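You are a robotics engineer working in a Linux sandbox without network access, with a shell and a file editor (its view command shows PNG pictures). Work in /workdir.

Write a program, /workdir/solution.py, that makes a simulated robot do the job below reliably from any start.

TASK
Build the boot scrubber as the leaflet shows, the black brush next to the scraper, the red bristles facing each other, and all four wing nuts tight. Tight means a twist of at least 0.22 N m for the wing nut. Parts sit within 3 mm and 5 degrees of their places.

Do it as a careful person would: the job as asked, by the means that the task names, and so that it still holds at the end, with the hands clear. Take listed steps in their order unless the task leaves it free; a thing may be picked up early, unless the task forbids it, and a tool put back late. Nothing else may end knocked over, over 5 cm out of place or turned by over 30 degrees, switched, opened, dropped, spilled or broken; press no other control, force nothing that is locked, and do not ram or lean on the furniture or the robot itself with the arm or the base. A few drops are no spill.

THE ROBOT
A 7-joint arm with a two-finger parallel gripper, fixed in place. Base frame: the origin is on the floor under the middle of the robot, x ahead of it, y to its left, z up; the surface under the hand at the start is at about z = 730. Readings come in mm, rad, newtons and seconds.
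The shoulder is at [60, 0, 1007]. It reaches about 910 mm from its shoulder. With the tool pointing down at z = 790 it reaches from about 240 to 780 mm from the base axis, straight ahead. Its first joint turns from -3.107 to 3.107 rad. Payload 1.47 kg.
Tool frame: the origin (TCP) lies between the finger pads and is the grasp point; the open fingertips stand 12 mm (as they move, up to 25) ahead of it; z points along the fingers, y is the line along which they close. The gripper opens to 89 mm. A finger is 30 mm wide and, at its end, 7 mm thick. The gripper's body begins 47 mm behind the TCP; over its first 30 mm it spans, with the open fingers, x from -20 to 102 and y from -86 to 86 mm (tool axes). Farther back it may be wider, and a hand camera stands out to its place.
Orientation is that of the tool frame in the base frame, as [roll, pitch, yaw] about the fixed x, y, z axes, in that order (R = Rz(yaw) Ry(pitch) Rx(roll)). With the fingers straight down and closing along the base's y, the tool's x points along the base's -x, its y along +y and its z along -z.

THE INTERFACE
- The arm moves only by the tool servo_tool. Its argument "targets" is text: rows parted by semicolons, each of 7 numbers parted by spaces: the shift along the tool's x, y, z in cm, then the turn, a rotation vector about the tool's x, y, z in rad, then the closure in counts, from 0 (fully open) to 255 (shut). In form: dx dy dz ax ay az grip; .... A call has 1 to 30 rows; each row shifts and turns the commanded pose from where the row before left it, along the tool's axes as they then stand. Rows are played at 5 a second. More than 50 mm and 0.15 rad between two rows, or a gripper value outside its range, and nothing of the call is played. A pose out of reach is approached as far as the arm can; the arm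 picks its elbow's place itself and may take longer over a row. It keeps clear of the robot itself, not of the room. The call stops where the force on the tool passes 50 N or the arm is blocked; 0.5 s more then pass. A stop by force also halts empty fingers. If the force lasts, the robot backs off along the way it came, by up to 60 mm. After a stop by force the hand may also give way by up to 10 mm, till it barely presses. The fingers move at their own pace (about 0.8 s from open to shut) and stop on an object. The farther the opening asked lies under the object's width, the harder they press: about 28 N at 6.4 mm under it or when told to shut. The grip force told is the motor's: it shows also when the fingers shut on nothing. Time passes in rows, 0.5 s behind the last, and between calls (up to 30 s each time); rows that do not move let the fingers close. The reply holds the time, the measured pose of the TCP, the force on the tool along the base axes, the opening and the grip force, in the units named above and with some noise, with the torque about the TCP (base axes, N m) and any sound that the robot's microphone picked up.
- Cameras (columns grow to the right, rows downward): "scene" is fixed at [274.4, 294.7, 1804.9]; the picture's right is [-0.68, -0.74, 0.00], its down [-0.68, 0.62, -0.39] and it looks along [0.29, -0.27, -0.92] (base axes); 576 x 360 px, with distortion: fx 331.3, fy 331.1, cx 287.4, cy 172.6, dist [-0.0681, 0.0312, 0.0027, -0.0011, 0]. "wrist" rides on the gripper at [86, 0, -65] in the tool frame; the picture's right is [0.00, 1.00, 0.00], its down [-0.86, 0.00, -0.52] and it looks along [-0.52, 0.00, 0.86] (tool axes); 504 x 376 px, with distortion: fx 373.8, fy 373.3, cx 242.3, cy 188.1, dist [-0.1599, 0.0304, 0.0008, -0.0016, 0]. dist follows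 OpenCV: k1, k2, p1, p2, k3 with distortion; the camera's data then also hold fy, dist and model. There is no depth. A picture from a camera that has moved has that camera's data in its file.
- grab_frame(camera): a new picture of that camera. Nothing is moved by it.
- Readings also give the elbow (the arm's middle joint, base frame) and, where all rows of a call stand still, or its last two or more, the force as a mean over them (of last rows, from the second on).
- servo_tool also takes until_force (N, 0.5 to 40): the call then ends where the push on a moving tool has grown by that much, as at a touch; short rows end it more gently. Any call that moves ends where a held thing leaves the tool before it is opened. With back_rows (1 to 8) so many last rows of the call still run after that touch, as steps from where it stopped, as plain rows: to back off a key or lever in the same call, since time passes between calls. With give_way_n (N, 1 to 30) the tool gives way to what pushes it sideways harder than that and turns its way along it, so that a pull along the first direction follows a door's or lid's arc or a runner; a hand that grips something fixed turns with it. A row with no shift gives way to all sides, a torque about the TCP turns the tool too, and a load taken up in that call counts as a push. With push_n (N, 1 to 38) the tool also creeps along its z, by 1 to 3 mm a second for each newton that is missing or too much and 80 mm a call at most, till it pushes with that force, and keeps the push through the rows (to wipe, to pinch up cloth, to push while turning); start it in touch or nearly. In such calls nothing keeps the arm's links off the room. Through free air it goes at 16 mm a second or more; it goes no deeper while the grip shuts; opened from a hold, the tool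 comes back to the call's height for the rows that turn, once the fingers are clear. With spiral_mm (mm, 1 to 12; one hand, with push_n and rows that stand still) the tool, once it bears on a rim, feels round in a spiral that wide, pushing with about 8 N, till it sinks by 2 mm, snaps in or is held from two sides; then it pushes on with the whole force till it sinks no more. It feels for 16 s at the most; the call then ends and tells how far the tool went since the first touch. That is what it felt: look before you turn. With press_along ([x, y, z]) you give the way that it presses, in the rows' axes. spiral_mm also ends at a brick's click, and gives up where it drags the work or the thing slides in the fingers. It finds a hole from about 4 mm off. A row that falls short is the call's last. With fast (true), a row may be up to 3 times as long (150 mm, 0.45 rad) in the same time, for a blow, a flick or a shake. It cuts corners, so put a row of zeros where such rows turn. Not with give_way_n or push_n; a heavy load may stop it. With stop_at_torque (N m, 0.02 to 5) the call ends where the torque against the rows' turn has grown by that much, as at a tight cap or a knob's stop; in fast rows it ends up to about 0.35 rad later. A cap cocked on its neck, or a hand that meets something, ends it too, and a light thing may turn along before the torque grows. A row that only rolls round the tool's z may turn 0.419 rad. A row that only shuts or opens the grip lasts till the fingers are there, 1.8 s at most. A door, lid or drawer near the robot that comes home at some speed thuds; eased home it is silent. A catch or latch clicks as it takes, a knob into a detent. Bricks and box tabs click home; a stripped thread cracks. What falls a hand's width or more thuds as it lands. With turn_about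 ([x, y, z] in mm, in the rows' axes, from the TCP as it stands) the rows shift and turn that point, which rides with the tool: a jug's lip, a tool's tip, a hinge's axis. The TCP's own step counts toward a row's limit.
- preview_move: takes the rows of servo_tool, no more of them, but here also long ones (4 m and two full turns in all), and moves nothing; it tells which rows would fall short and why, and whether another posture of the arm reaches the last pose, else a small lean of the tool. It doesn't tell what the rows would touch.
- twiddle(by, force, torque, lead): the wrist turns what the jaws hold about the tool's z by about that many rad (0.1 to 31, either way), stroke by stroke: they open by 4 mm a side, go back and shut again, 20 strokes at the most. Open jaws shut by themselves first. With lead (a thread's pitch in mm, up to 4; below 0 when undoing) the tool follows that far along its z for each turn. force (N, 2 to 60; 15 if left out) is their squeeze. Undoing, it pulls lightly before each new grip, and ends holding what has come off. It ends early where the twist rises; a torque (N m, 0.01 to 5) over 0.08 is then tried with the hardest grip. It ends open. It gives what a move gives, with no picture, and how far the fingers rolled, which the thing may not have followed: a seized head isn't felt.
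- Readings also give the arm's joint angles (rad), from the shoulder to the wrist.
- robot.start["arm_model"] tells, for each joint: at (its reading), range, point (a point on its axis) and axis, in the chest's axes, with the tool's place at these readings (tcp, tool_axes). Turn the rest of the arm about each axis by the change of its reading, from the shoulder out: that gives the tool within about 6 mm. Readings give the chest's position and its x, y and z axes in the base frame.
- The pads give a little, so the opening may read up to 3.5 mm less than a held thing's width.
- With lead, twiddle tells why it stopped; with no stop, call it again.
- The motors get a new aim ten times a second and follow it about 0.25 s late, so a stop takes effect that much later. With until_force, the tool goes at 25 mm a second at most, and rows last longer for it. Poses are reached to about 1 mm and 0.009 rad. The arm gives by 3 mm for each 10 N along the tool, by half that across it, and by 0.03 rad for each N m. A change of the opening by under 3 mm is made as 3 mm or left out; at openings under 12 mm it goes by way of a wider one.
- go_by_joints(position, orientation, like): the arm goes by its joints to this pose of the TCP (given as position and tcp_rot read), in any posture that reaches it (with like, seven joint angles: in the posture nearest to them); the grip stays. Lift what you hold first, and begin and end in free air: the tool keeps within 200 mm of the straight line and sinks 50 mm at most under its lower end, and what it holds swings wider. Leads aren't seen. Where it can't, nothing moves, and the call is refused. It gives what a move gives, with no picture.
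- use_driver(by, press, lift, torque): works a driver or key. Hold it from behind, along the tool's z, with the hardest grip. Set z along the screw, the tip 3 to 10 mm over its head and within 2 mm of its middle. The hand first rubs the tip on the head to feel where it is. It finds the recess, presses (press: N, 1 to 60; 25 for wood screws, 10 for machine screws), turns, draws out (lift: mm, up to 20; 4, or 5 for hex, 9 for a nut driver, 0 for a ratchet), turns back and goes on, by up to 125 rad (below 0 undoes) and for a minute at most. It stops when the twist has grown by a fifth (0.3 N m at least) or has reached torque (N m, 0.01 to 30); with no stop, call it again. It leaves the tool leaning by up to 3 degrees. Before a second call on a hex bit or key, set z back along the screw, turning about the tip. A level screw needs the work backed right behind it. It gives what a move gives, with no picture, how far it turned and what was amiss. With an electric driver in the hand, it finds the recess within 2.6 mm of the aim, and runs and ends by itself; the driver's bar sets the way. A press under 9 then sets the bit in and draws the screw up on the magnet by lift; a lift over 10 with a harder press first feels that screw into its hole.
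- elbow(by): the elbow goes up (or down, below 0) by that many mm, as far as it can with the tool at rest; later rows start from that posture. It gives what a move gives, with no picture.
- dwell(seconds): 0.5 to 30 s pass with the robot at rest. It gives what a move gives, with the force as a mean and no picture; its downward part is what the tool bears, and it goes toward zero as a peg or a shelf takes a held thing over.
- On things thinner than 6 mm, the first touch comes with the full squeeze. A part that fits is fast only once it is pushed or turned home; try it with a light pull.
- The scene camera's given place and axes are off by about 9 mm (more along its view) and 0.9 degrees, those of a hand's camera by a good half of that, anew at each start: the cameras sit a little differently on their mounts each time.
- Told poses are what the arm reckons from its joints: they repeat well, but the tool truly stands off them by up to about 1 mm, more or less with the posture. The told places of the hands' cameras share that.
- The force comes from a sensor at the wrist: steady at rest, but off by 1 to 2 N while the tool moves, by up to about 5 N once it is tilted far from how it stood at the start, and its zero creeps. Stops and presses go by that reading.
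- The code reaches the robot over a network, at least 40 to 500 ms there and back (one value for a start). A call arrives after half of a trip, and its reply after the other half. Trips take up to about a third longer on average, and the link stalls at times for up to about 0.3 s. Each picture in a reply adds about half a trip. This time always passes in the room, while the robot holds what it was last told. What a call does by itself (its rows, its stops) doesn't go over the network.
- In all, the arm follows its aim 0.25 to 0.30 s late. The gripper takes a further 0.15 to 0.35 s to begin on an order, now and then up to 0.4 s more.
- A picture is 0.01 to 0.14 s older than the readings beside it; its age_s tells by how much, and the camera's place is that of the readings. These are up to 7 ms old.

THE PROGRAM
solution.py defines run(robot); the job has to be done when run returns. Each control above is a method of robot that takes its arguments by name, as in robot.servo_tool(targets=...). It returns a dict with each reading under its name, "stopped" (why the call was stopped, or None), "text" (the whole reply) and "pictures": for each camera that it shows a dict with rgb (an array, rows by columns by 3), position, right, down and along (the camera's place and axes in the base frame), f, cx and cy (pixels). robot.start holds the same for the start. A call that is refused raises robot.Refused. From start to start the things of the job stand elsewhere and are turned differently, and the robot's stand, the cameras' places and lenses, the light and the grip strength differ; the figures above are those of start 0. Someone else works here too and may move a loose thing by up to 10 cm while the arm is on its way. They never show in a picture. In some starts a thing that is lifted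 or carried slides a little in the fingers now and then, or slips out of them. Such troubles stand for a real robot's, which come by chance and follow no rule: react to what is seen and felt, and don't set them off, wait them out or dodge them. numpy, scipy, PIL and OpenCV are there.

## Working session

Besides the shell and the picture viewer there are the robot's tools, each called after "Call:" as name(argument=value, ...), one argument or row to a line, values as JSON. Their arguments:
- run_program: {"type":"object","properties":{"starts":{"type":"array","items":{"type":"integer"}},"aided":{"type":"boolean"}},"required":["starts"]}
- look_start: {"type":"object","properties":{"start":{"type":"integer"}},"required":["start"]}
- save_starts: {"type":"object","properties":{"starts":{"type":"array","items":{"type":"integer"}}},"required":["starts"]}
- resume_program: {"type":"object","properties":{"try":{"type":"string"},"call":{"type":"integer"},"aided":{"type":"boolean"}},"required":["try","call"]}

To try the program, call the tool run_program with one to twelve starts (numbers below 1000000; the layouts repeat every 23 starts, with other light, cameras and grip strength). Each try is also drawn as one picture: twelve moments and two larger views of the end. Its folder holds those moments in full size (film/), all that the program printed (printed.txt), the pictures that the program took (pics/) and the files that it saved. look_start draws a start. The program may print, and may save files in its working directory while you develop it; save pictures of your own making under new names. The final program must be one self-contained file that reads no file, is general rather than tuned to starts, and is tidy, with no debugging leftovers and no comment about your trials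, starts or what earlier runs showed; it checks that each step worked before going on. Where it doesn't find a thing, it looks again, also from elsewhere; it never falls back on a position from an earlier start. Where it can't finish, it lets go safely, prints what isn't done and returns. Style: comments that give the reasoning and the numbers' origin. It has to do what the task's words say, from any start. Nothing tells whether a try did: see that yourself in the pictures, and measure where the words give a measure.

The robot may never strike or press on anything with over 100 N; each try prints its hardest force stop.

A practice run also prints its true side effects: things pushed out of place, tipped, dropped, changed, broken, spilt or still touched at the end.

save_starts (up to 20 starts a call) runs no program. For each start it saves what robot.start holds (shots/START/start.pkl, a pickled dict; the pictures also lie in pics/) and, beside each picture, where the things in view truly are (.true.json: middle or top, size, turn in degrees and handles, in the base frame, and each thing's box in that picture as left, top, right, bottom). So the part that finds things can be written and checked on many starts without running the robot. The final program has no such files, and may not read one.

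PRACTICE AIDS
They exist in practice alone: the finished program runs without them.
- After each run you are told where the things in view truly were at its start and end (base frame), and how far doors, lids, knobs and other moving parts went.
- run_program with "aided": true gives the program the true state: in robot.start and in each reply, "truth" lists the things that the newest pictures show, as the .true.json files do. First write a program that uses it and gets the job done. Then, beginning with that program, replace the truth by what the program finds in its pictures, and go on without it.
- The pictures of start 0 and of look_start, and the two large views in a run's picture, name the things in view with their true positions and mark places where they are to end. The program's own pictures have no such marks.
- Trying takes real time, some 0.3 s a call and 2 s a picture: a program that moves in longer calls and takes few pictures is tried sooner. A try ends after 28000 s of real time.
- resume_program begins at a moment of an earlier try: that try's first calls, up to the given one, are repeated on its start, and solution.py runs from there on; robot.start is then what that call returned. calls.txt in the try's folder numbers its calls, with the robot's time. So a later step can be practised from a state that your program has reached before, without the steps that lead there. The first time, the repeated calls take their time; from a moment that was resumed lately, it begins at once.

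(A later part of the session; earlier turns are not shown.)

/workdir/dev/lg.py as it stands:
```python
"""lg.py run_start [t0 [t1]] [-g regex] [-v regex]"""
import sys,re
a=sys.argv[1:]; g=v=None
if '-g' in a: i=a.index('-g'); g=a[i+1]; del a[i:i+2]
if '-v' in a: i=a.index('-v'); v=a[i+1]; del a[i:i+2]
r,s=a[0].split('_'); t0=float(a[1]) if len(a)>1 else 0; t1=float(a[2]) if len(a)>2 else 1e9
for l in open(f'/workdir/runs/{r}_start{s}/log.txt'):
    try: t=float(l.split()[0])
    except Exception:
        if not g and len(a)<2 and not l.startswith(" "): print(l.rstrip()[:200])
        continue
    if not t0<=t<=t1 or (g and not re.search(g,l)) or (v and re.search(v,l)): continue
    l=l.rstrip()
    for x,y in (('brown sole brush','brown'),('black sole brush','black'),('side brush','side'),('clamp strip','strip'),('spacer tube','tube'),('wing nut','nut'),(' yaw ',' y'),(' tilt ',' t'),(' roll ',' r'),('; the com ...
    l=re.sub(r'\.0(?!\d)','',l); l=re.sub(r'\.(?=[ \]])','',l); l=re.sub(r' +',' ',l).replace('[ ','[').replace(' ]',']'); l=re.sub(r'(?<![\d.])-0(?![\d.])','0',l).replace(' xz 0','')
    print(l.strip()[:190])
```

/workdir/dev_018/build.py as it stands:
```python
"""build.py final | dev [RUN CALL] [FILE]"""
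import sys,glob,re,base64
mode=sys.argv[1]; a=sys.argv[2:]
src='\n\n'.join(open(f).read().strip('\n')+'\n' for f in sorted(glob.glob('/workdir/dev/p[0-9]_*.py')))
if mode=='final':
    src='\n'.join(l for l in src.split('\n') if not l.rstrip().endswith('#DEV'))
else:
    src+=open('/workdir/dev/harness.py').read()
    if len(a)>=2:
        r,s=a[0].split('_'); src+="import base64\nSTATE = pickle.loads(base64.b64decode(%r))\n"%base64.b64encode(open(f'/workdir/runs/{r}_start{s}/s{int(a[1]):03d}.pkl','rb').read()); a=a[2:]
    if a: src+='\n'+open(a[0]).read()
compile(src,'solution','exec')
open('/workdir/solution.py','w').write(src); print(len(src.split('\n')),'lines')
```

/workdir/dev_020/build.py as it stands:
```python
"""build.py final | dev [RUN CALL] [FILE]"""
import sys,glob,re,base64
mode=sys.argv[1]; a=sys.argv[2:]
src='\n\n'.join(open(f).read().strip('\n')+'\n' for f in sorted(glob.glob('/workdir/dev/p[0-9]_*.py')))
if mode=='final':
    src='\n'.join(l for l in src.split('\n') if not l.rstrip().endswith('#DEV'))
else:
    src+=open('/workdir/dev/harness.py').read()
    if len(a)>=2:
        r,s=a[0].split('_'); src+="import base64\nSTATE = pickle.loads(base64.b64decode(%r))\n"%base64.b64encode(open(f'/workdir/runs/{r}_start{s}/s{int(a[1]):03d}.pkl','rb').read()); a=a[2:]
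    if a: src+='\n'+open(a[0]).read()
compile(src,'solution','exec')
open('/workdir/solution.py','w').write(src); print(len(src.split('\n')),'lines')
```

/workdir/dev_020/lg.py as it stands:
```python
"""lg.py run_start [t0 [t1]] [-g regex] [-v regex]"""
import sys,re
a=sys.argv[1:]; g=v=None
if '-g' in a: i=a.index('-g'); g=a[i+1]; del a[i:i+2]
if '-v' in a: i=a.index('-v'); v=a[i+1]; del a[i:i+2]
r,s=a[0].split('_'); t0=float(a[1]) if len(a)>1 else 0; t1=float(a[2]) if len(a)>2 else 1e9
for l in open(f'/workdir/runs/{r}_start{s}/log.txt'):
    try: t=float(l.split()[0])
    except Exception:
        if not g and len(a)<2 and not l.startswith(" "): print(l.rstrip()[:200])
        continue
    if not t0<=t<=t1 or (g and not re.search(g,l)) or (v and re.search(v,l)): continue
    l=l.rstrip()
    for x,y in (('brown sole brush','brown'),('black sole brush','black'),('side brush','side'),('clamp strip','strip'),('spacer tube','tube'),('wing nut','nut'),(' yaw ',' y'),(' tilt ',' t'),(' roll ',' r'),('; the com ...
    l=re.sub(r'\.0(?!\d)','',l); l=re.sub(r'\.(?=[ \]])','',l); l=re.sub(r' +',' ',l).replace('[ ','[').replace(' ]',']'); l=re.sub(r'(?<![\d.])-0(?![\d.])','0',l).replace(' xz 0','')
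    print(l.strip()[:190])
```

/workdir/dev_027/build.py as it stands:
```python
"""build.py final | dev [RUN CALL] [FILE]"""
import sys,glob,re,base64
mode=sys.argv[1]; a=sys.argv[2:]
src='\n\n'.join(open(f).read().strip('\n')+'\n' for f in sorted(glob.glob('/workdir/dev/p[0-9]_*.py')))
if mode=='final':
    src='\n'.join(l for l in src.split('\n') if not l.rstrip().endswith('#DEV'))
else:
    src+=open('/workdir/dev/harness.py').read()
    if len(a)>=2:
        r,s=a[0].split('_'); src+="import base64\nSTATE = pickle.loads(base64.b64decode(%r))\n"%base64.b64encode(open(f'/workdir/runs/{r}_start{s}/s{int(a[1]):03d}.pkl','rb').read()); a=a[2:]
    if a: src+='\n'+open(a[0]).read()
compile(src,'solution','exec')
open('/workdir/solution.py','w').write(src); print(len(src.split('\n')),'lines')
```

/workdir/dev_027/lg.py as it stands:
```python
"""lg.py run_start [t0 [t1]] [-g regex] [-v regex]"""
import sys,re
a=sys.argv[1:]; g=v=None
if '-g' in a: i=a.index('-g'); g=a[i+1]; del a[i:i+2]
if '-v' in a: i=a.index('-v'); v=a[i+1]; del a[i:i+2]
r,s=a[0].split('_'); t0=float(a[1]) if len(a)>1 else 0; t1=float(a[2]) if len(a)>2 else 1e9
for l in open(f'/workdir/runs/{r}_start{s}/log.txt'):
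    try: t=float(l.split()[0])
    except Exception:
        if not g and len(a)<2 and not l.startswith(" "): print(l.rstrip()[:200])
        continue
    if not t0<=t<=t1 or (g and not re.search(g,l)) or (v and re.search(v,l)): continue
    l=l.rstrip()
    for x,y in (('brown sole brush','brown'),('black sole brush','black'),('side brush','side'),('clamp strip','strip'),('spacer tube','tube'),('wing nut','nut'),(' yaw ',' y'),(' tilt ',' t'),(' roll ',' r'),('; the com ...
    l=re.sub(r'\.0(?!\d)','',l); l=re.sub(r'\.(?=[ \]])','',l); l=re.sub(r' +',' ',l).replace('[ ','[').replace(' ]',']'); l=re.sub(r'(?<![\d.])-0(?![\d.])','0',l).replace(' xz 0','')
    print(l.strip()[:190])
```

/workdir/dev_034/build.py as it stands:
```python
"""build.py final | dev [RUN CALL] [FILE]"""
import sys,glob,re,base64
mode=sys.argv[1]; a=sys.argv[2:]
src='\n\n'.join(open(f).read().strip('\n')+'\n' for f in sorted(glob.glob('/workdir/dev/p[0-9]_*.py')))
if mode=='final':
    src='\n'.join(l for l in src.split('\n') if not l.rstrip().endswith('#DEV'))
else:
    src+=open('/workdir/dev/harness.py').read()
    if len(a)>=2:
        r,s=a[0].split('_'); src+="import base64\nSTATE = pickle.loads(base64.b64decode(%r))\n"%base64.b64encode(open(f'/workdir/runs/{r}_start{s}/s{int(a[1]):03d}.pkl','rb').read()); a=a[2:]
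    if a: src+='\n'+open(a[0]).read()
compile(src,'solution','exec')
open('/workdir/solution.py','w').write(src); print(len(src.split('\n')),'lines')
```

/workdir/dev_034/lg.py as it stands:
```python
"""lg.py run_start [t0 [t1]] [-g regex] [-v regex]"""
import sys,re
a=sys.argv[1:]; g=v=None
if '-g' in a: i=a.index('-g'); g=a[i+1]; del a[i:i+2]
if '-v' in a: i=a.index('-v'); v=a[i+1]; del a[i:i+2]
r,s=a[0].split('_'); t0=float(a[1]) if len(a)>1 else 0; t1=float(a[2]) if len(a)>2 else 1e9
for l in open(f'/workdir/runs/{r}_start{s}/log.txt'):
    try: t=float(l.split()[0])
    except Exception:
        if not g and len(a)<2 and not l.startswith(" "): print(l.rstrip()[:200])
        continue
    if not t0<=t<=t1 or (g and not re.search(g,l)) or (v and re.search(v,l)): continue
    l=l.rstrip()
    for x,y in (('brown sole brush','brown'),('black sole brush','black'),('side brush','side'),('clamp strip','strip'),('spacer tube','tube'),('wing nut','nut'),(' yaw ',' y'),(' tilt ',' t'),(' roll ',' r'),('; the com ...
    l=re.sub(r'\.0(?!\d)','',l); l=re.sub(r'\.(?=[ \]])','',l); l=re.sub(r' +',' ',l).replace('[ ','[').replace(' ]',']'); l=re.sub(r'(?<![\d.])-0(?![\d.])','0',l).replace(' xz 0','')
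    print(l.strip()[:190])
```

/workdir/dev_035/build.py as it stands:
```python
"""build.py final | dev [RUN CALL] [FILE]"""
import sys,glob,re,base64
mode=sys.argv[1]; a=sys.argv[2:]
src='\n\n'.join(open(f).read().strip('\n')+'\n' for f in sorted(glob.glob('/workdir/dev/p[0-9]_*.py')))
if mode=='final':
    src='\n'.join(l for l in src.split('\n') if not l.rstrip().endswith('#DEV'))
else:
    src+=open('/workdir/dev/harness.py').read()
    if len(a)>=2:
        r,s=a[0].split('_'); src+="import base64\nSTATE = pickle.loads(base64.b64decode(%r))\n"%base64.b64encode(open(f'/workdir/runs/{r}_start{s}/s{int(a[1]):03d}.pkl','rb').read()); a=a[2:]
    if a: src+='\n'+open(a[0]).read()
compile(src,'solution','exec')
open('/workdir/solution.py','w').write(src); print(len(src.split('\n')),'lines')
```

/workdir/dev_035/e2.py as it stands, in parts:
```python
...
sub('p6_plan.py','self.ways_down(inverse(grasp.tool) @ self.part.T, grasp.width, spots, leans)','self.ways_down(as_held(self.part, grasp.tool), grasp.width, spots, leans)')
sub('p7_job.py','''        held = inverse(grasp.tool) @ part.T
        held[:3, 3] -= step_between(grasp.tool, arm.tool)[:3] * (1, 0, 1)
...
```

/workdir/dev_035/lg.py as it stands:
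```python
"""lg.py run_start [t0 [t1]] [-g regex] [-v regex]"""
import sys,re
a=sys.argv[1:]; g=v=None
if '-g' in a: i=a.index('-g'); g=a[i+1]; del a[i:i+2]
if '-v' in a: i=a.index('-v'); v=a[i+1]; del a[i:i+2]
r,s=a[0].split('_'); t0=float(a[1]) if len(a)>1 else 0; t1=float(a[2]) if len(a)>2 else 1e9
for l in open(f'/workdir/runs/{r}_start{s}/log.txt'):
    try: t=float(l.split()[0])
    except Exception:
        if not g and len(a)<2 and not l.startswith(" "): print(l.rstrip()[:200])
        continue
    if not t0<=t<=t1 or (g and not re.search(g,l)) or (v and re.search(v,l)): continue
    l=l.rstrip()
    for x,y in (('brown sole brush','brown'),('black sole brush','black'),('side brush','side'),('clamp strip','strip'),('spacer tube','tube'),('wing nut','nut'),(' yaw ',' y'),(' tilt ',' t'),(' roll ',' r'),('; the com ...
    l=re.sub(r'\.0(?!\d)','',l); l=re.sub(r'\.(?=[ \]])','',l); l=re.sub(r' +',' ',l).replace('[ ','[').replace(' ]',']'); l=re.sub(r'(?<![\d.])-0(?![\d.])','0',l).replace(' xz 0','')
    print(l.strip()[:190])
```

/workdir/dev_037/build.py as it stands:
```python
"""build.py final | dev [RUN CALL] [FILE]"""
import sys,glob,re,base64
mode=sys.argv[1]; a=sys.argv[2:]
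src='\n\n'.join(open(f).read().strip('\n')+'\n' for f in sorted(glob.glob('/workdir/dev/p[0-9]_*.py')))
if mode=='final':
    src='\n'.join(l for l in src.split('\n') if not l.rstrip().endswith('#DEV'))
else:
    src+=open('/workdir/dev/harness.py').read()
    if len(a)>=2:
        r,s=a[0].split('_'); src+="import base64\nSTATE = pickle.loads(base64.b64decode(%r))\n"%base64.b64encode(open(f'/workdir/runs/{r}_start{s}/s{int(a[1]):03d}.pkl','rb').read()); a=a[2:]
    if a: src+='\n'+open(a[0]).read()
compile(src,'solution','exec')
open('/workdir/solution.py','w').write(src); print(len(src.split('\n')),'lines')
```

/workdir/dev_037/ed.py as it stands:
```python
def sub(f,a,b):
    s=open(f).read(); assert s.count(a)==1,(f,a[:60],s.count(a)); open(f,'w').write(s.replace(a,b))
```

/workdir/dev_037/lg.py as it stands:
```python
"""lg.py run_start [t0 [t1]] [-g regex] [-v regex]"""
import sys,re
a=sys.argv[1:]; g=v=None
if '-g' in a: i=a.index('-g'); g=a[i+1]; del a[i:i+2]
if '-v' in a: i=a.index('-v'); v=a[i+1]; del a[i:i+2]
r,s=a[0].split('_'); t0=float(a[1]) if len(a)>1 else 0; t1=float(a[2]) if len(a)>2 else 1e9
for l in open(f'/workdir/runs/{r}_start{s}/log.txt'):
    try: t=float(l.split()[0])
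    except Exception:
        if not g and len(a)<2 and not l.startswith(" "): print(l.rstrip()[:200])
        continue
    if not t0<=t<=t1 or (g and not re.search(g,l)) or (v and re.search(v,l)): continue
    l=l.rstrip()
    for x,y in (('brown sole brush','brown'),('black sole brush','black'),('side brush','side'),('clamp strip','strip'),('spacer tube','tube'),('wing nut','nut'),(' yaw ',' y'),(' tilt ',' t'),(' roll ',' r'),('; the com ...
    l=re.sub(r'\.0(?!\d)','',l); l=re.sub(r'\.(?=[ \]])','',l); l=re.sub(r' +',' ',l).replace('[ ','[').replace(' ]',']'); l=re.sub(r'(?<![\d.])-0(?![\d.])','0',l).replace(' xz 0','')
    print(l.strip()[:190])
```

View /workdir/runs/046_start3018/film.png

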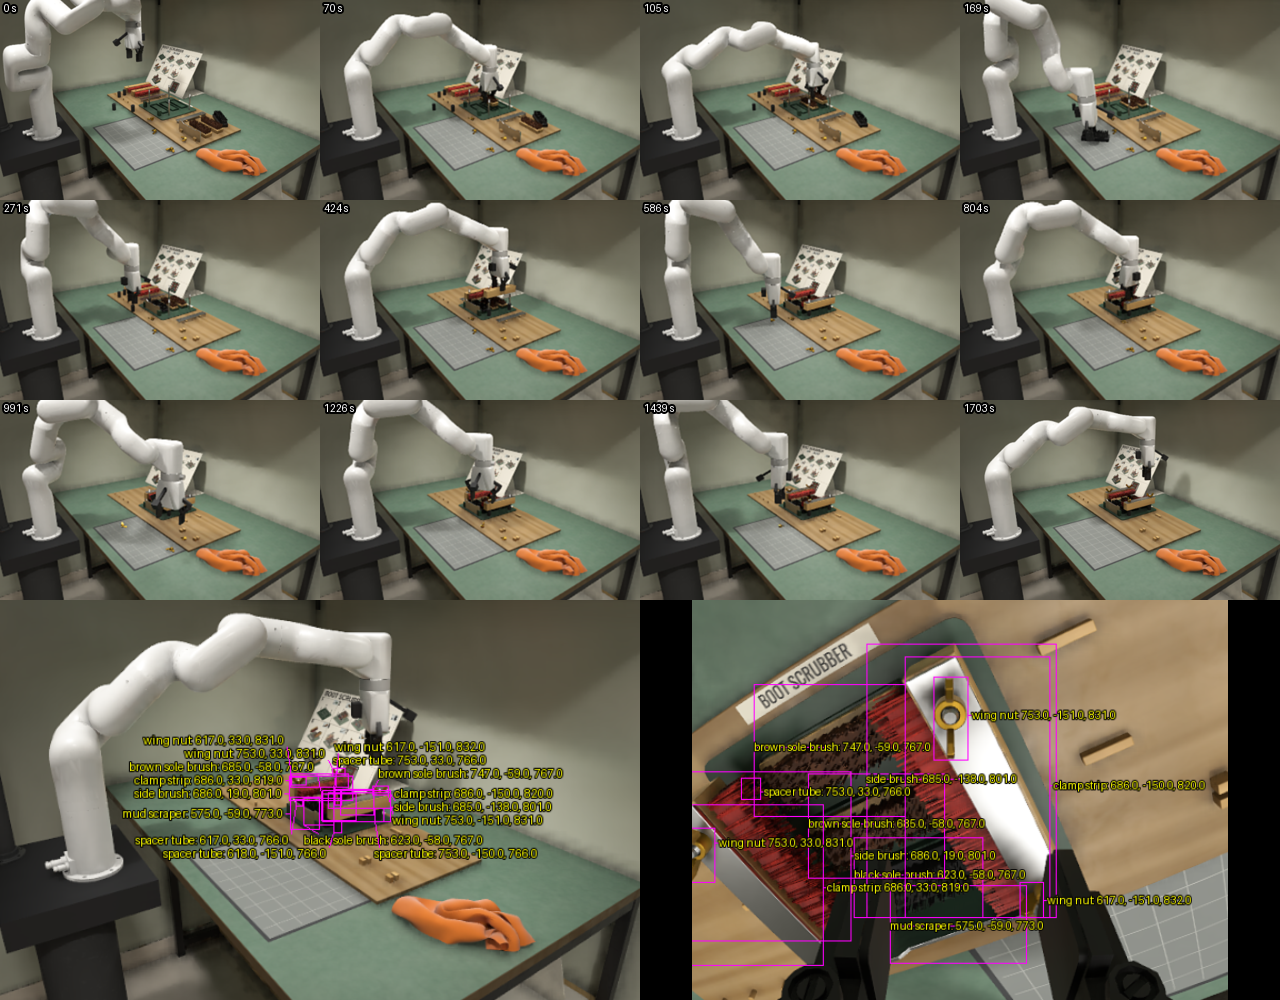

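```bash
cd /workdir/dev; rm -rf /workdir/dev_046; cp -r /workdir/dev /workdir/dev_046; python3 build.py dev; grep -l "passes 50\|50 N\|the force" ../runs/03[0-9]_start*/trace.txt ../runs/043*/trace.txt 2>/dev/null | head; cat ../runs/03[0457]_start*/trace.txt ../runs/043*/trace.txt | sed -E 's/.*\] (stopped[^[]*|the[^[]*|ended[^[]*) \[.*/@\1/' | grep '^@' | sed -E 's/[0-9.]+/N/g' | sort | uniq -c | sort -rn | head
```

```text
2327 lines
../runs/030_start184/trace.txt
../runs/030_start185/trace.txt
../runs/030_start186/trace.txt
../runs/030_start187/trace.txt
../runs/030_start188/trace.txt
../runs/030_start189/trace.txt
../runs/030_start190/trace.txt
../runs/030_start191/trace.txt
../runs/030_start192/trace.txt
../runs/030_start193/trace.txt
    940 @stopped in row N: the force on the tool changed by as much as was aske
    497 @stopped in row N: the force on the tool changed by as much as was ask
    201 @stopped in row N: the torque grew by the amount asked; the commanded p
     81 @stopped in row N: the held thing left the tool; the commanded pose is 
     12 @the held thing left the tool; the commanded pose is now the measured o
      1 @stopped in row N: the force on the tool passed its limit at N N (the 
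      1 @stopped in row N: it sank and bears again, or is held from two sides; 
```

Call:
run_program(
  starts=[3018,3020,3021],
)

```text
start 3018: the program ran to its end; ended at 1377 s after 616 calls; force stops 1, the hardest at 50 N; side effects: none; picture: runs/047_start3018/film.png
truly, at the start (base frame, mm): black sole brush middle [789.0, -338.0, 760.0], turned -118.0 degrees; brown sole brush middle [706.0, -359.0, 760.0], turned -90.0 degrees; brown sole brush middle [634.0, -359.0, 760.0], turned -90.0 degrees; mud scraper middle [573.0, -359.0, 766.0], turned -90.0 degrees; side brush middle [698.0, 288.0, 758.0], turned -90.0 degrees; clamp strip middle [698.0, 113.0, 751.0], turned -90.0 degrees; side brush middle [698.0, 196.0, 758.0], turned -90.0 degrees; clamp strip middle [698.0, -231.0, 751.0], turned -90.0 degrees; spacer tube middle [578.0, 257.0, 759.0], turned 92.0 degrees; spacer tube middle [533.0, 240.0, 759.0], turned -90.0 degrees; spacer tube middle [434.0, 104.0, 748.0], turned 15.0 degrees; spacer tube middle [498.0, 7.0, 759.0], turned -155.0 degrees; wing nut middle [522.0, -134.0, 749.0], turned -180.0 degrees; wing nut middle [474.0, -234.0, 737.0], turned -117.0 degrees; wing nut middle [528.0, -376.0, 749.0], turned -121.0 degrees; wing nut middle [442.0, -401.0, 738.0], turned -67.0 degrees
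truly, at the end (base frame, mm): black sole brush middle [623.0, -58.0, 767.0], turned -90.0 degrees; brown sole brush middle [747.0, -58.0, 767.0], turned -90.0 degrees; brown sole brush middle [685.0, -58.0, 767.0], turned 90.0 degrees; mud scraper middle [575.0, -58.0, 773.0], turned -90.0 degrees; side brush middle [686.0, -138.0, 801.0], turned 90.0 degrees; clamp strip middle [685.0, 34.0, 819.0], turned -90.0 degrees; side brush middle [686.0, 20.0, 801.0], turned -90.0 degrees; clamp strip middle [686.0, -151.0, 819.0], turned -90.0 degrees; spacer tube middle [753.0, -151.0, 766.0], turned 45.0 degrees; spacer tube middle [753.0, 33.0, 766.0], turned -113.0 degrees; spacer tube middle [617.0, 33.0, 766.0], turned 8.0 degrees; spacer tube middle [617.0, -151.0, 766.0], turned -179.0 degrees; wing nut middle [617.0, 33.0, 831.0], turned 138.0 degrees; wing nut middle [617.0, -151.0, 831.0], turned -56.0 degrees; wing nut middle [753.0, -151.0, 831.0], turned 122.0 degrees; wing nut middle [753.0, 33.0, 831.0], turned 136.0 degrees
Starting over on building in a black sole brush: it is not where it was.
Starting over on building in a wing nut: a move was stopped (the held thing left the tool; the commanded pose is now the measured one).
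Starting over on building in a wing nut: a move was stopped (stopped in row 5: the held thing left the tool; the commanded pose is now the measured one).
Starting over on building in a wing nut: the fingers closed to 14.8 mm.
The boot scrubber is built. Its wing nuts hold 0.50, 0.57, 0.44, 0.50 N m.

start 3020: the program ran to its end; ended at 1250 s after 631 calls; force stops 0; side effects: none; picture: runs/047_start3020/film.png
truly, at the start (base frame, mm): black sole brush middle [820.0, -226.0, 759.0], turned 134.0 degrees; brown sole brush middle [706.0, -259.0, 760.0], turned -90.0 degrees; brown sole brush middle [634.0, -259.0, 760.0], turned -90.0 degrees; mud scraper middle [573.0, -259.0, 766.0], turned -90.0 degrees; side brush middle [698.0, 388.0, 758.0], turned -90.0 degrees; clamp strip middle [698.0, 213.0, 751.0], turned -90.0 degrees; side brush middle [698.0, 296.0, 758.0], turned -90.0 degrees; clamp strip middle [698.0, -131.0, 751.0], turned -90.0 degrees; spacer tube middle [562.0, 462.0, 739.0], turned 6.0 degrees; spacer tube middle [578.0, 337.0, 759.0], turned 58.0 degrees; spacer tube middle [443.0, 261.0, 748.0], turned 3.0 degrees; spacer tube middle [494.0, 324.0, 759.0], turned 109.0 degrees; wing nut middle [424.0, -123.0, 738.0], turned 158.0 degrees; wing nut middle [477.0, -143.0, 738.0], turned -100.0 degrees; wing nut middle [460.0, -233.0, 738.0], turned 150.0 degrees; wing nut middle [465.0, -293.0, 738.0], turned -154.0 degrees
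truly, at the end (base frame, mm): black sole brush middle [623.0, 41.0, 767.0], turned -90.0 degrees; brown sole brush middle [747.0, 41.0, 767.0], turned -90.0 degrees; brown sole brush middle [685.0, 41.0, 767.0], turned -90.0 degrees; mud scraper middle [575.0, 41.0, 773.0], turned -90.0 degrees; side brush middle [686.0, -37.0, 801.0], turned 90.0 degrees; clamp strip middle [686.0, 133.0, 819.0], turned -90.0 degrees; side brush middle [686.0, 119.0, 801.0], turned -90.0 degrees; clamp strip middle [686.0, -51.0, 819.0], turned -90.0 degrees; spacer tube middle [753.0, 133.0, 766.0], turned -7.0 degrees; spacer tube middle [753.0, -51.0, 766.0], turned 42.0 degrees; spacer tube middle [617.0, -50.0, 766.0], turned 72.0 degrees; wing nut middle [617.0, -51.0, 831.0], turned 140.0 degrees; wing nut middle [753.0, -51.0, 831.0], turned 142.0 degrees; wing nut middle [617.0, 133.0, 831.0], turned -27.0 degrees; wing nut middle [753.0, 133.0, 831.0], turned -29.0 degrees; scrubber base middle [673.0, 41.0, 788.0], turned -90.0 degrees
Starting over on building in a brown sole brush: a move was stopped (stopped in row 5: the held thing left the tool; the commanded pose is now the measured one).
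Starting over on building in a clamp strip: a move was stopped (stopped in row 4: the held thing left the tool; the commanded pose is now the measured one).
Starting over on building in a wing nut: a move was stopped (stopped in row 7: the held thing left the tool; the commanded pose is now the measured one).
Starting over on building in a wing nut: the fingers closed to 15.0 mm.
The boot scrubber is built. Its wing nuts hold 0.43, 0.43, 0.48, 0.48 N m.

start 3021: the program ran to its end; ended at 638 s after 333 calls; force stops 0; side effects: none; picture: runs/047_start3021/film.png
truly, at the start (base frame, mm): black sole brush middle [831.0, -184.0, 755.0], turned -93.0 degrees; brown sole brush middle [706.0, -159.0, 760.0], turned -90.0 degrees; brown sole brush middle [634.0, -159.0, 760.0], turned -90.0 degrees; mud scraper middle [573.0, -159.0, 766.0], turned -90.0 degrees; side brush middle [698.0, 487.0, 758.0], turned -90.0 degrees; clamp strip middle [698.0, 313.0, 751.0], turned -90.0 degrees; side brush middle [659.0, 398.0, 758.0], turned -101.0 degrees; clamp strip middle [698.0, -31.0, 751.0], turned -90.0 degrees; spacer tube middle [574.0, 471.0, 759.0], turned 12.0 degrees; spacer tube middle [468.0, 500.0, 739.0], turned 100.0 degrees; spacer tube middle [466.0, 232.0, 739.0], turned 92.0 degrees; spacer tube middle [494.0, 300.0, 759.0], turned 146.0 degrees; wing nut middle [473.0, 3.0, 738.0], turned 120.0 degrees; wing nut middle [544.0, -49.0, 749.0], turned -20.0 degrees; wing nut middle [484.0, -165.0, 740.0], turned -81.0 degrees; wing nut middle [475.0, -212.0, 738.0], turned -14.0 degrees
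truly, at the end (base frame, mm): black sole brush middle [624.0, 141.0, 767.0], turned -90.0 degrees; brown sole brush middle [748.0, 141.0, 767.0], turned 90.0 degrees; brown sole brush middle [686.0, 141.0, 767.0], turned 90.0 degrees; mud scraper middle [575.0, 141.0, 773.0], turned -90.0 degrees; side brush middle [686.0, 63.0, 801.0], turned 90.0 degrees; clamp strip middle [686.0, 232.0, 819.0], turned -90.0 degrees; side brush middle [685.0, 220.0, 801.0], turned -90.0 degrees; clamp strip middle [692.0, -103.0, 742.0], turned 97.0 degrees; spacer tube middle [618.0, 49.0, 766.0], turned -68.0 degrees; spacer tube middle [753.0, 233.0, 766.0], turned -54.0 degrees; spacer tube middle [753.0, 49.0, 766.0], turned 131.0 degrees; spacer tube middle [618.0, 233.0, 766.0], turned 125.0 degrees; wing nut middle [473.0, 3.0, 738.0], turned 120.0 degrees; wing nut middle [544.0, -49.0, 749.0], turned -20.0 degrees; wing nut middle [484.0, -165.0, 740.0], turned -81.0 degrees; wing nut middle [475.0, -212.0, 738.0], turned -14.0 degrees
Starting over on building in a clamp strip: a move was stopped (stopped in row 5: the held thing left the tool; the commanded pose is now the measured one).
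Starting over on building in a clamp strip: the hand cannot get at it.
Not finished: can't multiply sequence by non-int of type 'numpy.bool'. Not built in: 1 x clamp strip, 4 x wing nut.
```

```bash
cd /workdir/dev; cp /workdir/final_046.py /workdir/solution.py; grep -A22 "^ *[0-9.]* Traceback" ../runs/047_start3021/log.txt | tail -9 | cut -c1-200; python3 lg.py 047_3021 560 700 | grep -v "File\|^    \|Traceback\|\^" | cut -c1-170 | tail -22; echo; for f in $(grep -l "passed its limit" ../runs/0[34]*/trace.txt); do echo $f; grep -B3 -A2 "passed its limit" $f | cut -c1-235; done
```

```text
    ~~~~~~^^
  File "solution.py", line 2237, in <lambda>
    lambda: self.attempt(kind, seats), 12 * len(seats) + 5)
            ~~~~~~~~~~~~^^^^^^^^^^^^^
  File "solution.py", line 2159, in attempt
    plan = self.close_in(part, seats)
  File "solution.py", line 1841, in close_in
    log('   plan', 'final' if plan.final else 'stage', attitude(grasp.tool), 'w', grasp.width, grasp.opening, 'cost', grasp.cost, 'grounded' * grasp.grounded, 'rough' * grasp.rough, '->', plan.goal[:3
                                                                                                                                  ~~~~~~~~~~~^~~~~~~~~~~~~~~~
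571.4 astray [0.7 0.2 5] [-0.2 0.1 -0.1] 1 {} False
576.6 pressed 0 1.4 f [-0.5 0.1 0.4]
576.6 fetch strip [698.7 -32.4 752.1] y0 t0 call 292
581.6 seen 54 strip [698.9 -32.3 751.6] y0 t0 [0.86 0.86]
581.6 plan final y0 t0 r-8 w 28 46 cost 32 -> [685.8 47.7 818.2] y0 t0 r-8
587.1 grip 27.9 off [-0.5 -0.1 -0.3] f [0.2 0.2 -0.2]
587.1 SOUND ['heard: thud']
589 TROUBLE a move was stopped (row 5: the held thing left the tool)
591.1 fetch strip [692 306.8 743.2] y0 t0 call 301
591.1 TROUBLE the hand cannot get at it
591.1 fetch strip [692 306.8 743.2] y0 t0 call 301
599.4 seen 56 strip [698.5 311.7 751.7] y0 t0 [0.86 0.83]
604.6 seen 57 strip [698.3 312 751.3] y0 t0 [0.81 0.75]
604.6 plan final y0 t0 r8 w 28 46 cost 40.8 -> [685.8 231.7 818.3] y0 t0 r8
610 grip 27.9 off [-0.3 -0.4 0] f [-0.4 -0.1 -0.1]
613 in hand 58 [0.2 0.2 -0.1] [186 0.75] w 27.9 strip [686 231.4 873.7] y0 t0
619.1 lowered [0.4 -0.3 6.9] drop 5.62 f [-0.6 0.5 0.2]
626 pressed 0 0.5 f [-1.1 -0.3 1.4]
629.7 found strip [692.6 -105.2 742.4] y7 t0 0.85
629.7 fetch strip [692.6 -105.2 742.4] y7 t0 call 325
634.6 seen 60 strip [692.9 -104.2 742.2] y7 t0 [0.7 0.7]
634.6 end 968.97

../runs/035_start304/trace.txt
60 127.5 servo_tool 3 {} [780.5, -332.1, 838.7] f [0.4, -0.3, 0.4] t [0.07, 0.07, 0.03] w 70.4 0.0 q [-0.4, 1.02, -0.04, 1.03, 0.0, 0.64, 1.64]  []
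62 132.9 servo_tool 13 {'until_force': 6} [780.6, -333.0, 777.1] f [0.1, -0.4, -0.2] t [0.06, -0.01, 0.06] w 70.4 0.0 q [-0.4, 1.13, -0.04, 1.01, 0.01, 0.55, 1.64]  []
63 135.0 servo_tool 1 {} [782.4, -333.5, 785.2] f [-1.0, -0.2, 6.8] t [0.07, 0.05, 0.06] w 41.2 27.2 q [-0.4, 1.12, -0.04, 1.01, 0.01, 0.55, 1.64]  []
64 136.1 servo_tool 5 {} [782.1, -333.2, 788.9] f [0.1, -0.3, 2.1] t [0.06, 0.04, 0.04] w 34.0 25.5 q [-0.4, 1.11, -0.04, 1.02, 0.02, 0.56, 1.64] stopped in row 2: the force on the tool passed its limit at 50 N (the  []
65 137.0 servo_tool 1 {} [782.1, -333.2, 788.9] f [0.1, -0.4, 2.7] t [0.07, 0.03, 0.04] w 34.0 25.9 q [-0.4, 1.11, -0.04, 1.02, 0.02, 0.56, 1.64]  []
66 138.9 servo_tool 5 {} [780.2, -332.7, 905.8] f [0.3, -0.2, -0.6] t [0.06, 0.06, 0.04] w 34.0 26.3 q [-0.39, 0.94, -0.06, 0.98, 0.03, 0.76, 1.63]  []
../runs/047_start3018/trace.txt
58 126.4 servo_tool 3 {} [781.2, -333.1, 839.4] f [0.2, -0.1, -0.3] t [-0.01, 0.01, 0.01] w 69.9 0.0 q [-0.4, 1.02, -0.04, 1.02, 0.0, 0.64, 1.65]  []
60 131.6 servo_tool 13 {'until_force': 6} [781.3, -334.0, 777.5] f [0.2, 0.1, -0.5] t [-0.05, -0.01, 0.0] w 69.9 0.1 q [-0.4, 1.13, -0.05, 1.01, 0.01, 0.55, 1.65]  []
61 133.7 servo_tool 1 {} [782.2, -334.5, 783.9] f [-0.6, 1.5, 6.5] t [-0.03, 0.19, -0.02] w 42.4 26.1 q [-0.4, 1.13, -0.04, 1.0, 0.01, 0.56, 1.64]  []
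62 135.2 servo_tool 7 {'until_force': 15} [782.2, -334.3, 789.3] f [-0.7, 0.2, 2.0] t [0.04, 0.12, 0.01] w 34.1 25.2 q [-0.4, 1.11, -0.05, 1.01, 0.01, 0.56, 1.64] stopped in row 4: the force on the tool passed its limit at 50 N (the  [
63 137.1 servo_tool 5 {} [781.2, -334.1, 904.8] f [-0.1, 0.2, -0.9] t [-0.04, 0.0, 0.0] w 34.1 25.1 q [-0.4, 0.95, -0.06, 0.96, 0.03, 0.78, 1.63]  []
64 140.2 go_by_joints  {} [370.0, -243.8, 904.0] f [0.5, -0.4, -0.9] t [0.04, 0.08, 0.03] w 34.1 24.5 q [-0.73, -0.15, -0.04, 2.4, 0.27, 0.94, -0.27]  []
```

```bash
cd /workdir/dev; python3 - <<'E'
from ed import sub
sub('p7_job.py',"'grounded' * grasp.grounded, 'rough' * grasp.rough","'grounded' * bool(grasp.grounded), 'rough' * bool(grasp.rough)")
E
python3 lg.py 047_3018 105 185 | cut -c1-170; grep -v '#DEV' p6_plan.py | sed -n 1,235p
```

```text
105.5 touch at -3.48 f [-0.4 -0.1 -0.6] t [0 3 -4]
107.5 astray [0 0.4 2.5] [-1.8 0.2 3] 6 {'until_force': 7} False
107.5 firmer -6.48 f [-1.8 0.2 3]
107.5 lowered [0 0.4 3.5] drop 3.43 f [-1.8 0.2 3]
109.4 astray [0 0.4 2.5] [0.3 0.1 0.1] 1 {} False
115.7 pressed 0 0.84 f [-0.5 0.1 0.7]
115.7 fetch black [788.4 -337.6 761.3] y61 t0 call 53
120.3 seen 15 black [788.5 -337.6 761.3] y62 t0 [1 1]
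126.4 seen 16 black [788 -338.3 761.3] y62 t0 [0.97 0.95]
126.4 plan stage y-118 t0 r-26 w 44 70 cost 152 rough -> [372.6 -238.8 731] y-38 t0 r-26
133.7 astray [1.3 -0.8 6.4] [-0.6 1.5 6.5] 1 {} False
133.7 grip 42.4 off [0.1 -4.2 -5] f [-0.6 1.5 6.5]
140.2 in hand 17 DOUBT [0 0 0] [] w 34.1 black [373.1 -238.6 880.9] y142 t0
145.7 put down dz 9.06 True
149 fetch black [372.9 -238.7 759.1] y142 t0 call 69
152.1 seen 18 black [373.5 -236.8 750.3] y142 t0 [1 1]
158.7 not confirmed 19 black [373.5 -236.8 750.3] y142 t0 [0.49 0.01]
158.7 found black [351.3 -282.8 750] y141 t0 0.81
158.7 TROUBLE it is not where it was
161.1 fetch black [351.3 -282.8 750] y141 t0 call 75
165.9 ways up 1 [1 0.79]
165.9 seen 20 black [350.8 -282.5 750.3] y141 t0 [1 1]
173.2 ways up 0.99 [0.99 0.78]
173.2 seen 21 black [351 -282.8 750.5] y141 t0 [0.99 0.98]
173.2 plan final y-39 t10 r0 w 40 58 cost 10 -> [622.6 -58.7 748.9] y-90 t10 r0
180.7 grip 40 off [0.2 -0.2 -0.3] f [0.4 0.4 -0.2]
# ----------------------------------------------------------------------------------------
# Choosing grasps. The hand always comes and goes from above, so a map of heights tells
# whether there is room for it.
# ----------------------------------------------------------------------------------------
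RELEASE = 9.0    # mm by which the fingers open to let go
SCOOP_OPENING = 34.0    # leaves the upper fingertip 6 mm or more over a flat scraper whose edge the lower one is under
SPARE = 4.0    # mm of reach that a plan leaves for later corrections
WRIST_RADIUS = 55.0
FINGER_POINTS = [np.vstack([PADS[s].points[::2], BLADES[s].points[::2], KNUCKLES[s].points,
                            skin(LINKS[s], 5), skin(ELBOWS[s], 5)]) for s in (0, 1)]
BODY_POINTS = np.vstack([skin(solid, 11) for solid in GRIPPER_BODY])
PAD_FACE = np.array([(x, 0, z) for x in np.linspace(-15, 15, 31) for z in np.linspace(-40, 0, 41)])


def finger_points(tool, opening):
    return np.vstack([carry(frame, points) for frame, points in zip(finger_frames(tool, opening), FINGER_POINTS)])


class Relief:
    """The heights of some (solid, pose) bodies, seen from above."""

    CORNER, SHAPE = np.array([150.0, -850.0]), (950, 1700)    # one cell a millimetre

    def __init__(self, bodies, floor):
        self.heights, self.widened = np.full(self.SHAPE, floor, np.float32), {}
        for solid, T in bodies:
            corners = carry(T, solid.corners)[:, :2] - self.CORNER
            low, high = (np.clip(c, 0, self.SHAPE).astype(int) for c in (corners.min(0), corners.max(0) + 2))
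            cells = np.stack(np.meshgrid(np.arange(low[0], high[0]), np.arange(low[1], high[1]), indexing="ij"), -1)
            planes = solid.planes @ inverse(T)
            slope = np.where(abs(planes[:, 2]) < 1e-6, 1e-6, planes[:, 2])
            z = -((cells + self.CORNER) @ planes[:, :2].T + planes[:, 3]) / slope
            top, bottom = z[..., slope > 0].min(-1), z[..., slope < 0].max(-1)
            patch = self.heights[low[0]:high[0], low[1]:high[1]]
            np.maximum(patch, np.where(top > bottom, top, floor), out=patch)

    def under(self, points, margin):
        """The greatest height within `margin` mm of each point."""
        if margin not in self.widened:
            shape = cv2.MORPH_ELLIPSE if margin < 10 else cv2.MORPH_RECT
            self.widened[margin] = cv2.dilate(self.heights, cv2.getStructuringElement(shape, (2 * margin + 1,) * 2))
        i, j = np.clip(points[..., :2] - self.CORNER + 0.5, 0, np.array(self.SHAPE) - 1).astype(int).T
        return self.widened[margin][i, j].T

    def room(self, points, margin):
        return (points[:, 2] - self.under(points, margin)).min()

    def hand_room(self, tool, opening):
        """How far the hand could sink before its fingers touch, or its body comes within 5 mm of anything."""
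        return min(self.room(finger_points(tool, opening), 2), self.room(carry(tool, BODY_POINTS), 6) - 5)


# A way to hold a part: the tool's pose, the part's width there, and the opening to arrive with. With a
# `grounded` one the fingertips feel for the ground to get enough of the part. A `rough` one may shift the
# part as it closes, and is only good for laying it elsewhere.
Grasp = namedtuple("Grasp", "tool width opening cost grounded rough", defaults=(False, False))
# A grasp, and where the part is taken with it: its place in the scrubber, or a spot to be put down at.
Plan = namedtuple("Plan", "grasp goal final")
# A part that can't be gripped where it is gets pushed along the ground: the tool's first pose, its way from
# there, and the pose in which that should leave the part.
Shove = namedtuple("Shove", "tool way result")


def pinch(frame, yaw, tilt, width, low, high, roll=0, back=0):
    """The tool's pose that closes along the frame's y, with the pads centred on its heights from low to high."""
    hand = turn(X, roll) @ pointing(yaw, tilt)
    faces = np.vstack([carry(hand, PAD_FACE + s * (width / 2 + 8) * Y) for s in (-1, 1)])
    bottom = faces[:, 2].min()
    x = faces[faces[:, 2] - bottom <= high - low, 0].mean()
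    y = np.tan(np.radians(roll)) * (bottom + (high - low) / 2)
    return frame @ shift(-x, y, low - bottom) @ hand @ shift(back, 0, -fingertip(width))


def lean_of(part):
    """Degrees from standing as it is built in; a tube may stand on either end."""
    lean = degrees_between(part.T[:3, 2], Z)
    return min(lean, 180 - lean) if part.kind is TUBE else lean


def stood_up(part):
    """The pose of a part after it has righted itself."""
    axis = part.T[:3, 2]
    return pose(part.middle, rotation_of(swing(axis, Z * np.sign(axis[2]))) @ part.T[:3, :3]) @ pose(-part.kind.middle)


def as_held(part, tool):
    """A part's pose in the tool frame once the fingers have closed on it."""
    held = inverse(tool) @ part.T
    if part.kind in (BROWN, BLACK):    # pads that lean on a brush roll it about half way square to themselves
        middle = pose(carry(held, part.kind.middle))
        held = middle @ pose(rotation=rotation_of(swing(held[:3, 1], Y * np.sign(held[1, 1])) / 2)) @ inverse(middle) @ held
    return held


def level_frame(point, across):
    return pose(point) @ turn(Z, np.degrees(np.arctan2(-across[0], across[1])))


def grasps_of_long_part(part, ground):
    # Middle and width across, the heights for the fingertips, the highest that the pads can press on, and
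    # the farthest grip from the middle.
    y, width, lows, high, farthest = {
        BROWN: (0, 40, (6, 11.5), 20, 54), BLACK: (0, 40, (6, 11.5), 20, 54), SCRAPER: (0, 4, (25, 32), 44, 18),
        SIDE: (13.5, 57, (12, 18), 31, 72), STRIP: (0, 28, (-3,), 3, 55), FLAT_SCRAPER: (-1.5, 44, (0,), 4, 18),
    # A fallen brush is held high, so that the lower finger stays off the ground when it is rolled back.
    }.get(part.kind, (0, np.ptp(part.kind.corners[:, 1]), (23,), 34, 36))
    thin = part.kind in (STRIP, FLAT_SCRAPER)
    grounded = part.kind is FLAT_SCRAPER or thin and part.T[2, 3] - ground < 5
    offsets = range(-farthest, farthest + 1, 11 if part.kind is STRIP else 18)
    steepest = 5 if thin else 50 if part.kind in (BROWN, BLACK, SIDE) else 30    # each 10 degrees add 35 mm to the reach
    for offset, yaw, tilt in itertools.product(offsets, (0, 180), range(-steepest, steepest + 1, 5)):
        frame = part.T @ shift(offset, y)
        cost = abs(tilt) + 2 * max(0, abs(tilt) - 30) + 0.4 * abs(offset) + 0.8 * max(0, abs(offset) - 36)
        for room, extra in ((18, 0), (10, 15)):
            for low in lows:
                yield Grasp(pinch(frame, yaw, tilt, width, 0 if grounded else low, high), width, width + room,
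                            cost + extra + 5 * (low - lows[0]), grounded)
            if part.kind is STRIP and not grounded:
                # Beside a built-in side brush there is only room for a hand that leans away from it.
                for roll in (-11, -8, -5, 5, 8, 11):
                    low = -3 - 0.45 * abs(roll) - 0.2 * abs(tilt)
                    yield Grasp(pinch(frame, yaw, tilt, width, low, 3 - low, roll), width, width + room,
                                cost + extra + 4 * abs(roll) + 2 * abs(tilt))
        if part.kind in (BROWN, BLACK) and lean_of(part) < 5 and tilt % 10 == 0 and abs(tilt) <= 40 and abs(offset) <= 36:
            # Beyond the reach of an upright hand, it leans sideways and takes the brush by its edges.
            for roll, (opening, extra) in itertools.product((-32, -26, -20, -14, -8, 8, 14, 20, 26, 32), ((70, 100), (58, 130))):
                yield Grasp(pinch(frame, yaw, tilt, 44, 2.5, 30, roll), 44, opening, extra + cost + 2 * abs(roll), rough=True)


def grasps_of_tube(part, ground):
    if lean_of(part) < 45:
        frame = part.T if part.T[2, 2] > 0 else part.T @ TUBE.twins[1]
        for yaw, tilt, room in itertools.product(range(0, 360, 15), (0, 10, 20), (18, 10)):
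            yield Grasp(pinch(frame @ turn(Z, yaw - heading(frame)), 0, tilt, 20, 20, 36), 20, 20 + room, tilt + 18 - room)
    else:
        axis = part.T[:3, 2]
        for way, tilt, room in itertools.product((-1, 1), (-25, -20, -15, 0, 20), (18, 10)):
            # The end towards the camera will be its top, and is held so that the fingers stay off the ground then.
            frame = level_frame(part.middle + 5 * way * axis, np.cross(Z, way * axis))
            yield Grasp(pinch(frame, 0, tilt, 20, -8, 2), 20, 20 + room, abs(tilt + 22) + 18 - room)
    yield from rough_grasps(part, ground)


def grasps_of_nut(part, ground):
    if lean_of(part) < 25:
        # Flat on both wings, just above the boss.
        for yaw, tilt in itertools.product((0, 180), (0, 3, -3, 6, -6, 9, -9)):
            yield Grasp(pinch(part.T, yaw, tilt, 3, 11.5, 20), 3, 18, 2 * abs(tilt))
    tips = carry(part.T, WING_TIPS)
    span = tips[1] - tips[0]
    if abs(span[2]) < 22 and lean_of(part) > 25:
        # From wing tip to wing tip. One of them lies on the ground, so the pads' whole edge has to.
        width, depth = np.hypot(*span[:2]) + 1, tips[:, 2].min() - tips[:, 2].mean() - 5
        for yaw, skew, back, room in itertools.product((0, 180), (0, -10, 10), (9, 0, -9), (12, 7)):
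            frame = level_frame(tips.mean(0), span) @ turn(Z, skew)
            yield Grasp(pinch(frame, yaw, 0, width, depth, 5, back=back), width, width + room,
                        30 + 2 * abs(skew) + 12 - room + (9 - back) / 2, grounded=True)
    yield from rough_grasps(part, ground)


def rough_grasps(part, ground):
    """Any level pinch that gets a small part out of a tight place."""
    points = carry(part.T, part.kind.filling + part.kind.middle)
    flattest = part.T[:3, 2] if abs(part.T[2, 2]) < 0.7 else part.T[:3, 0]
    bottom, top = max(points[:, 2].min(), ground) + 1.5, points[:, 2].max()
    for yaw, skew in itertools.product((0, 90, 180, 270), (0, -15, 15, -30, 30)):
        frame = level_frame(part.middle * (1, 1, 0), flattest) @ turn(Z, yaw + skew)
        x, y, z = carry(inverse(frame), points).T
        for back, low in itertools.product((0, -8, 8, -13, 13), np.arange(bottom, top - 5, 3.5)[:5]):
            beside, pressed = y[(abs(x - back) < 17) & (z > low - 2)], y[(abs(x - back) < 13) & (z > low + 2.5)]
            if len(pressed) > 0.2 * len(points) and np.ptp(pressed) > np.ptp(beside) - 3:
                width, middle = np.ptp(pressed) + 1, (pressed.min() + pressed.max()) / 2
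                tool = frame @ shift(back, middle, low + fingertip(width)) @ pointing(0)
                yield Grasp(tool, width, width + 12, 100 + abs(skew) + abs(back) + 3 * (low - bottom), rough=True)


class Planner:
    """Finds a way to bring one part nearer to its seat. A grasp's cost counts about one for each degree of tilt."""

    # How far a part may be let go above its seat: the rest of its way is guided.
    DROP = {BROWN: 5.5, BLACK: 5.5, SCRAPER: 3, TUBE: 16, SIDE: 6, STRIP: 9, NUT: 2}

    def __init__(self, scene, kinematics, part, tool, failed=()):
        """`tool` is where the hand is now, and `failed` are its poses in the grasps that came to nothing."""
        self.scene, self.kinematics, self.part, self.tool, self.failed = scene, kinematics, part, tool, failed
        self.floor = scene.board[2, 3] + TABLE_TOP
        self.bodies = (scene.standing(but=part) + [(solid, scene.base) for solid in BASE_FLATS]
                       + [(solid, scene.board) for solid in BOARD_FLATS])
        self.others, self.everything = Relief(self.bodies, self.floor), Relief(self.bodies + part.bodies, self.floor)

    def reachable(self, tool, spare=SPARE):
        """Whether the arm can take a pose, and rise from it: the last joint turns on the way, and may run out."""
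        kinematics = self.kinematics
        joints = kinematics.solve(tool, spare=spare)
        if joints is None or self.others.room(kinematics.forward(joints)[1][5:], 45) < WRIST_RADIUS:
            return False
        above = kinematics.drawn_in(shift(z=max(40, self.scene.base[2, 3] + 160 - tool[2, 3])) @ tool)
        return kinematics.solve(above, joints, spare / 2) is not None

    def grasps(self, rough):
        """The ways in which the hand can get at the part, cheapest first."""
        part, found = self.part, []
        source = {TUBE: grasps_of_tube, NUT: grasps_of_nut}.get(part.kind, grasps_of_long_part)
        for grasp in source(part, self.scene.ground(part.middle)):
            if grasp.rough and not rough and part.kind.small:
                break
            if grasp.rough != rough or self.kinematics.stretch(grasp.tool) > STRETCH - SPARE:
                continue
            room = min(self.everything.hand_room(grasp.tool, grasp.opening), self.others.hand_room(grasp.tool, grasp.width))
            if grasp.grounded and -6.5 < room < 1:
                grasp = grasp._replace(tool=shift(z=-room) @ grasp.tool)
                if not self.gets_enough(grasp):
                    continue
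            elif room < 1:
                continue
            else:
                grasp = grasp._replace(grounded=False)
            narrow = self.everything.room(finger_points(grasp.tool, grasp.opening), 5) < -2
            failures = sum(np.linalg.norm(step_between(T, grasp.tool) / (8, 8, 8, 0.15, 0.15, 0.15)) < 1 for T in self.failed)
            if failures < 2:
                found.append(grasp._replace(cost=grasp.cost + 25 * narrow + 20 * failures))
        found.sort(key=lambda grasp: grasp.cost + self.detour(grasp.tool))
        return list(itertools.islice((grasp for grasp in found if self.reachable(grasp.tool)), 40))

    def detour(self, tool):
        """Keeps the choice from flitting between grasps that are about as good as each other."""
        angle = np.degrees(np.linalg.norm(step_between(self.tool, tool)[3:]))
        return min(angle, 12) + angle / 30

    def gets_enough(self, grasp):
        """Whether the pads of a grounded grasp reach down to the edges that they are to press on."""
        held = as_held(self.part, grasp.tool)
        along = inverse(held)[0, 3]
        edges = WING_TIPS if self.part.kind is NUT else [(along, s * grasp.width / 2, 0.8) for s in (-1, 1)]
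        return carry(held, edges)[:, 2].max() < fingertip(grasp.width) + 0.7
```

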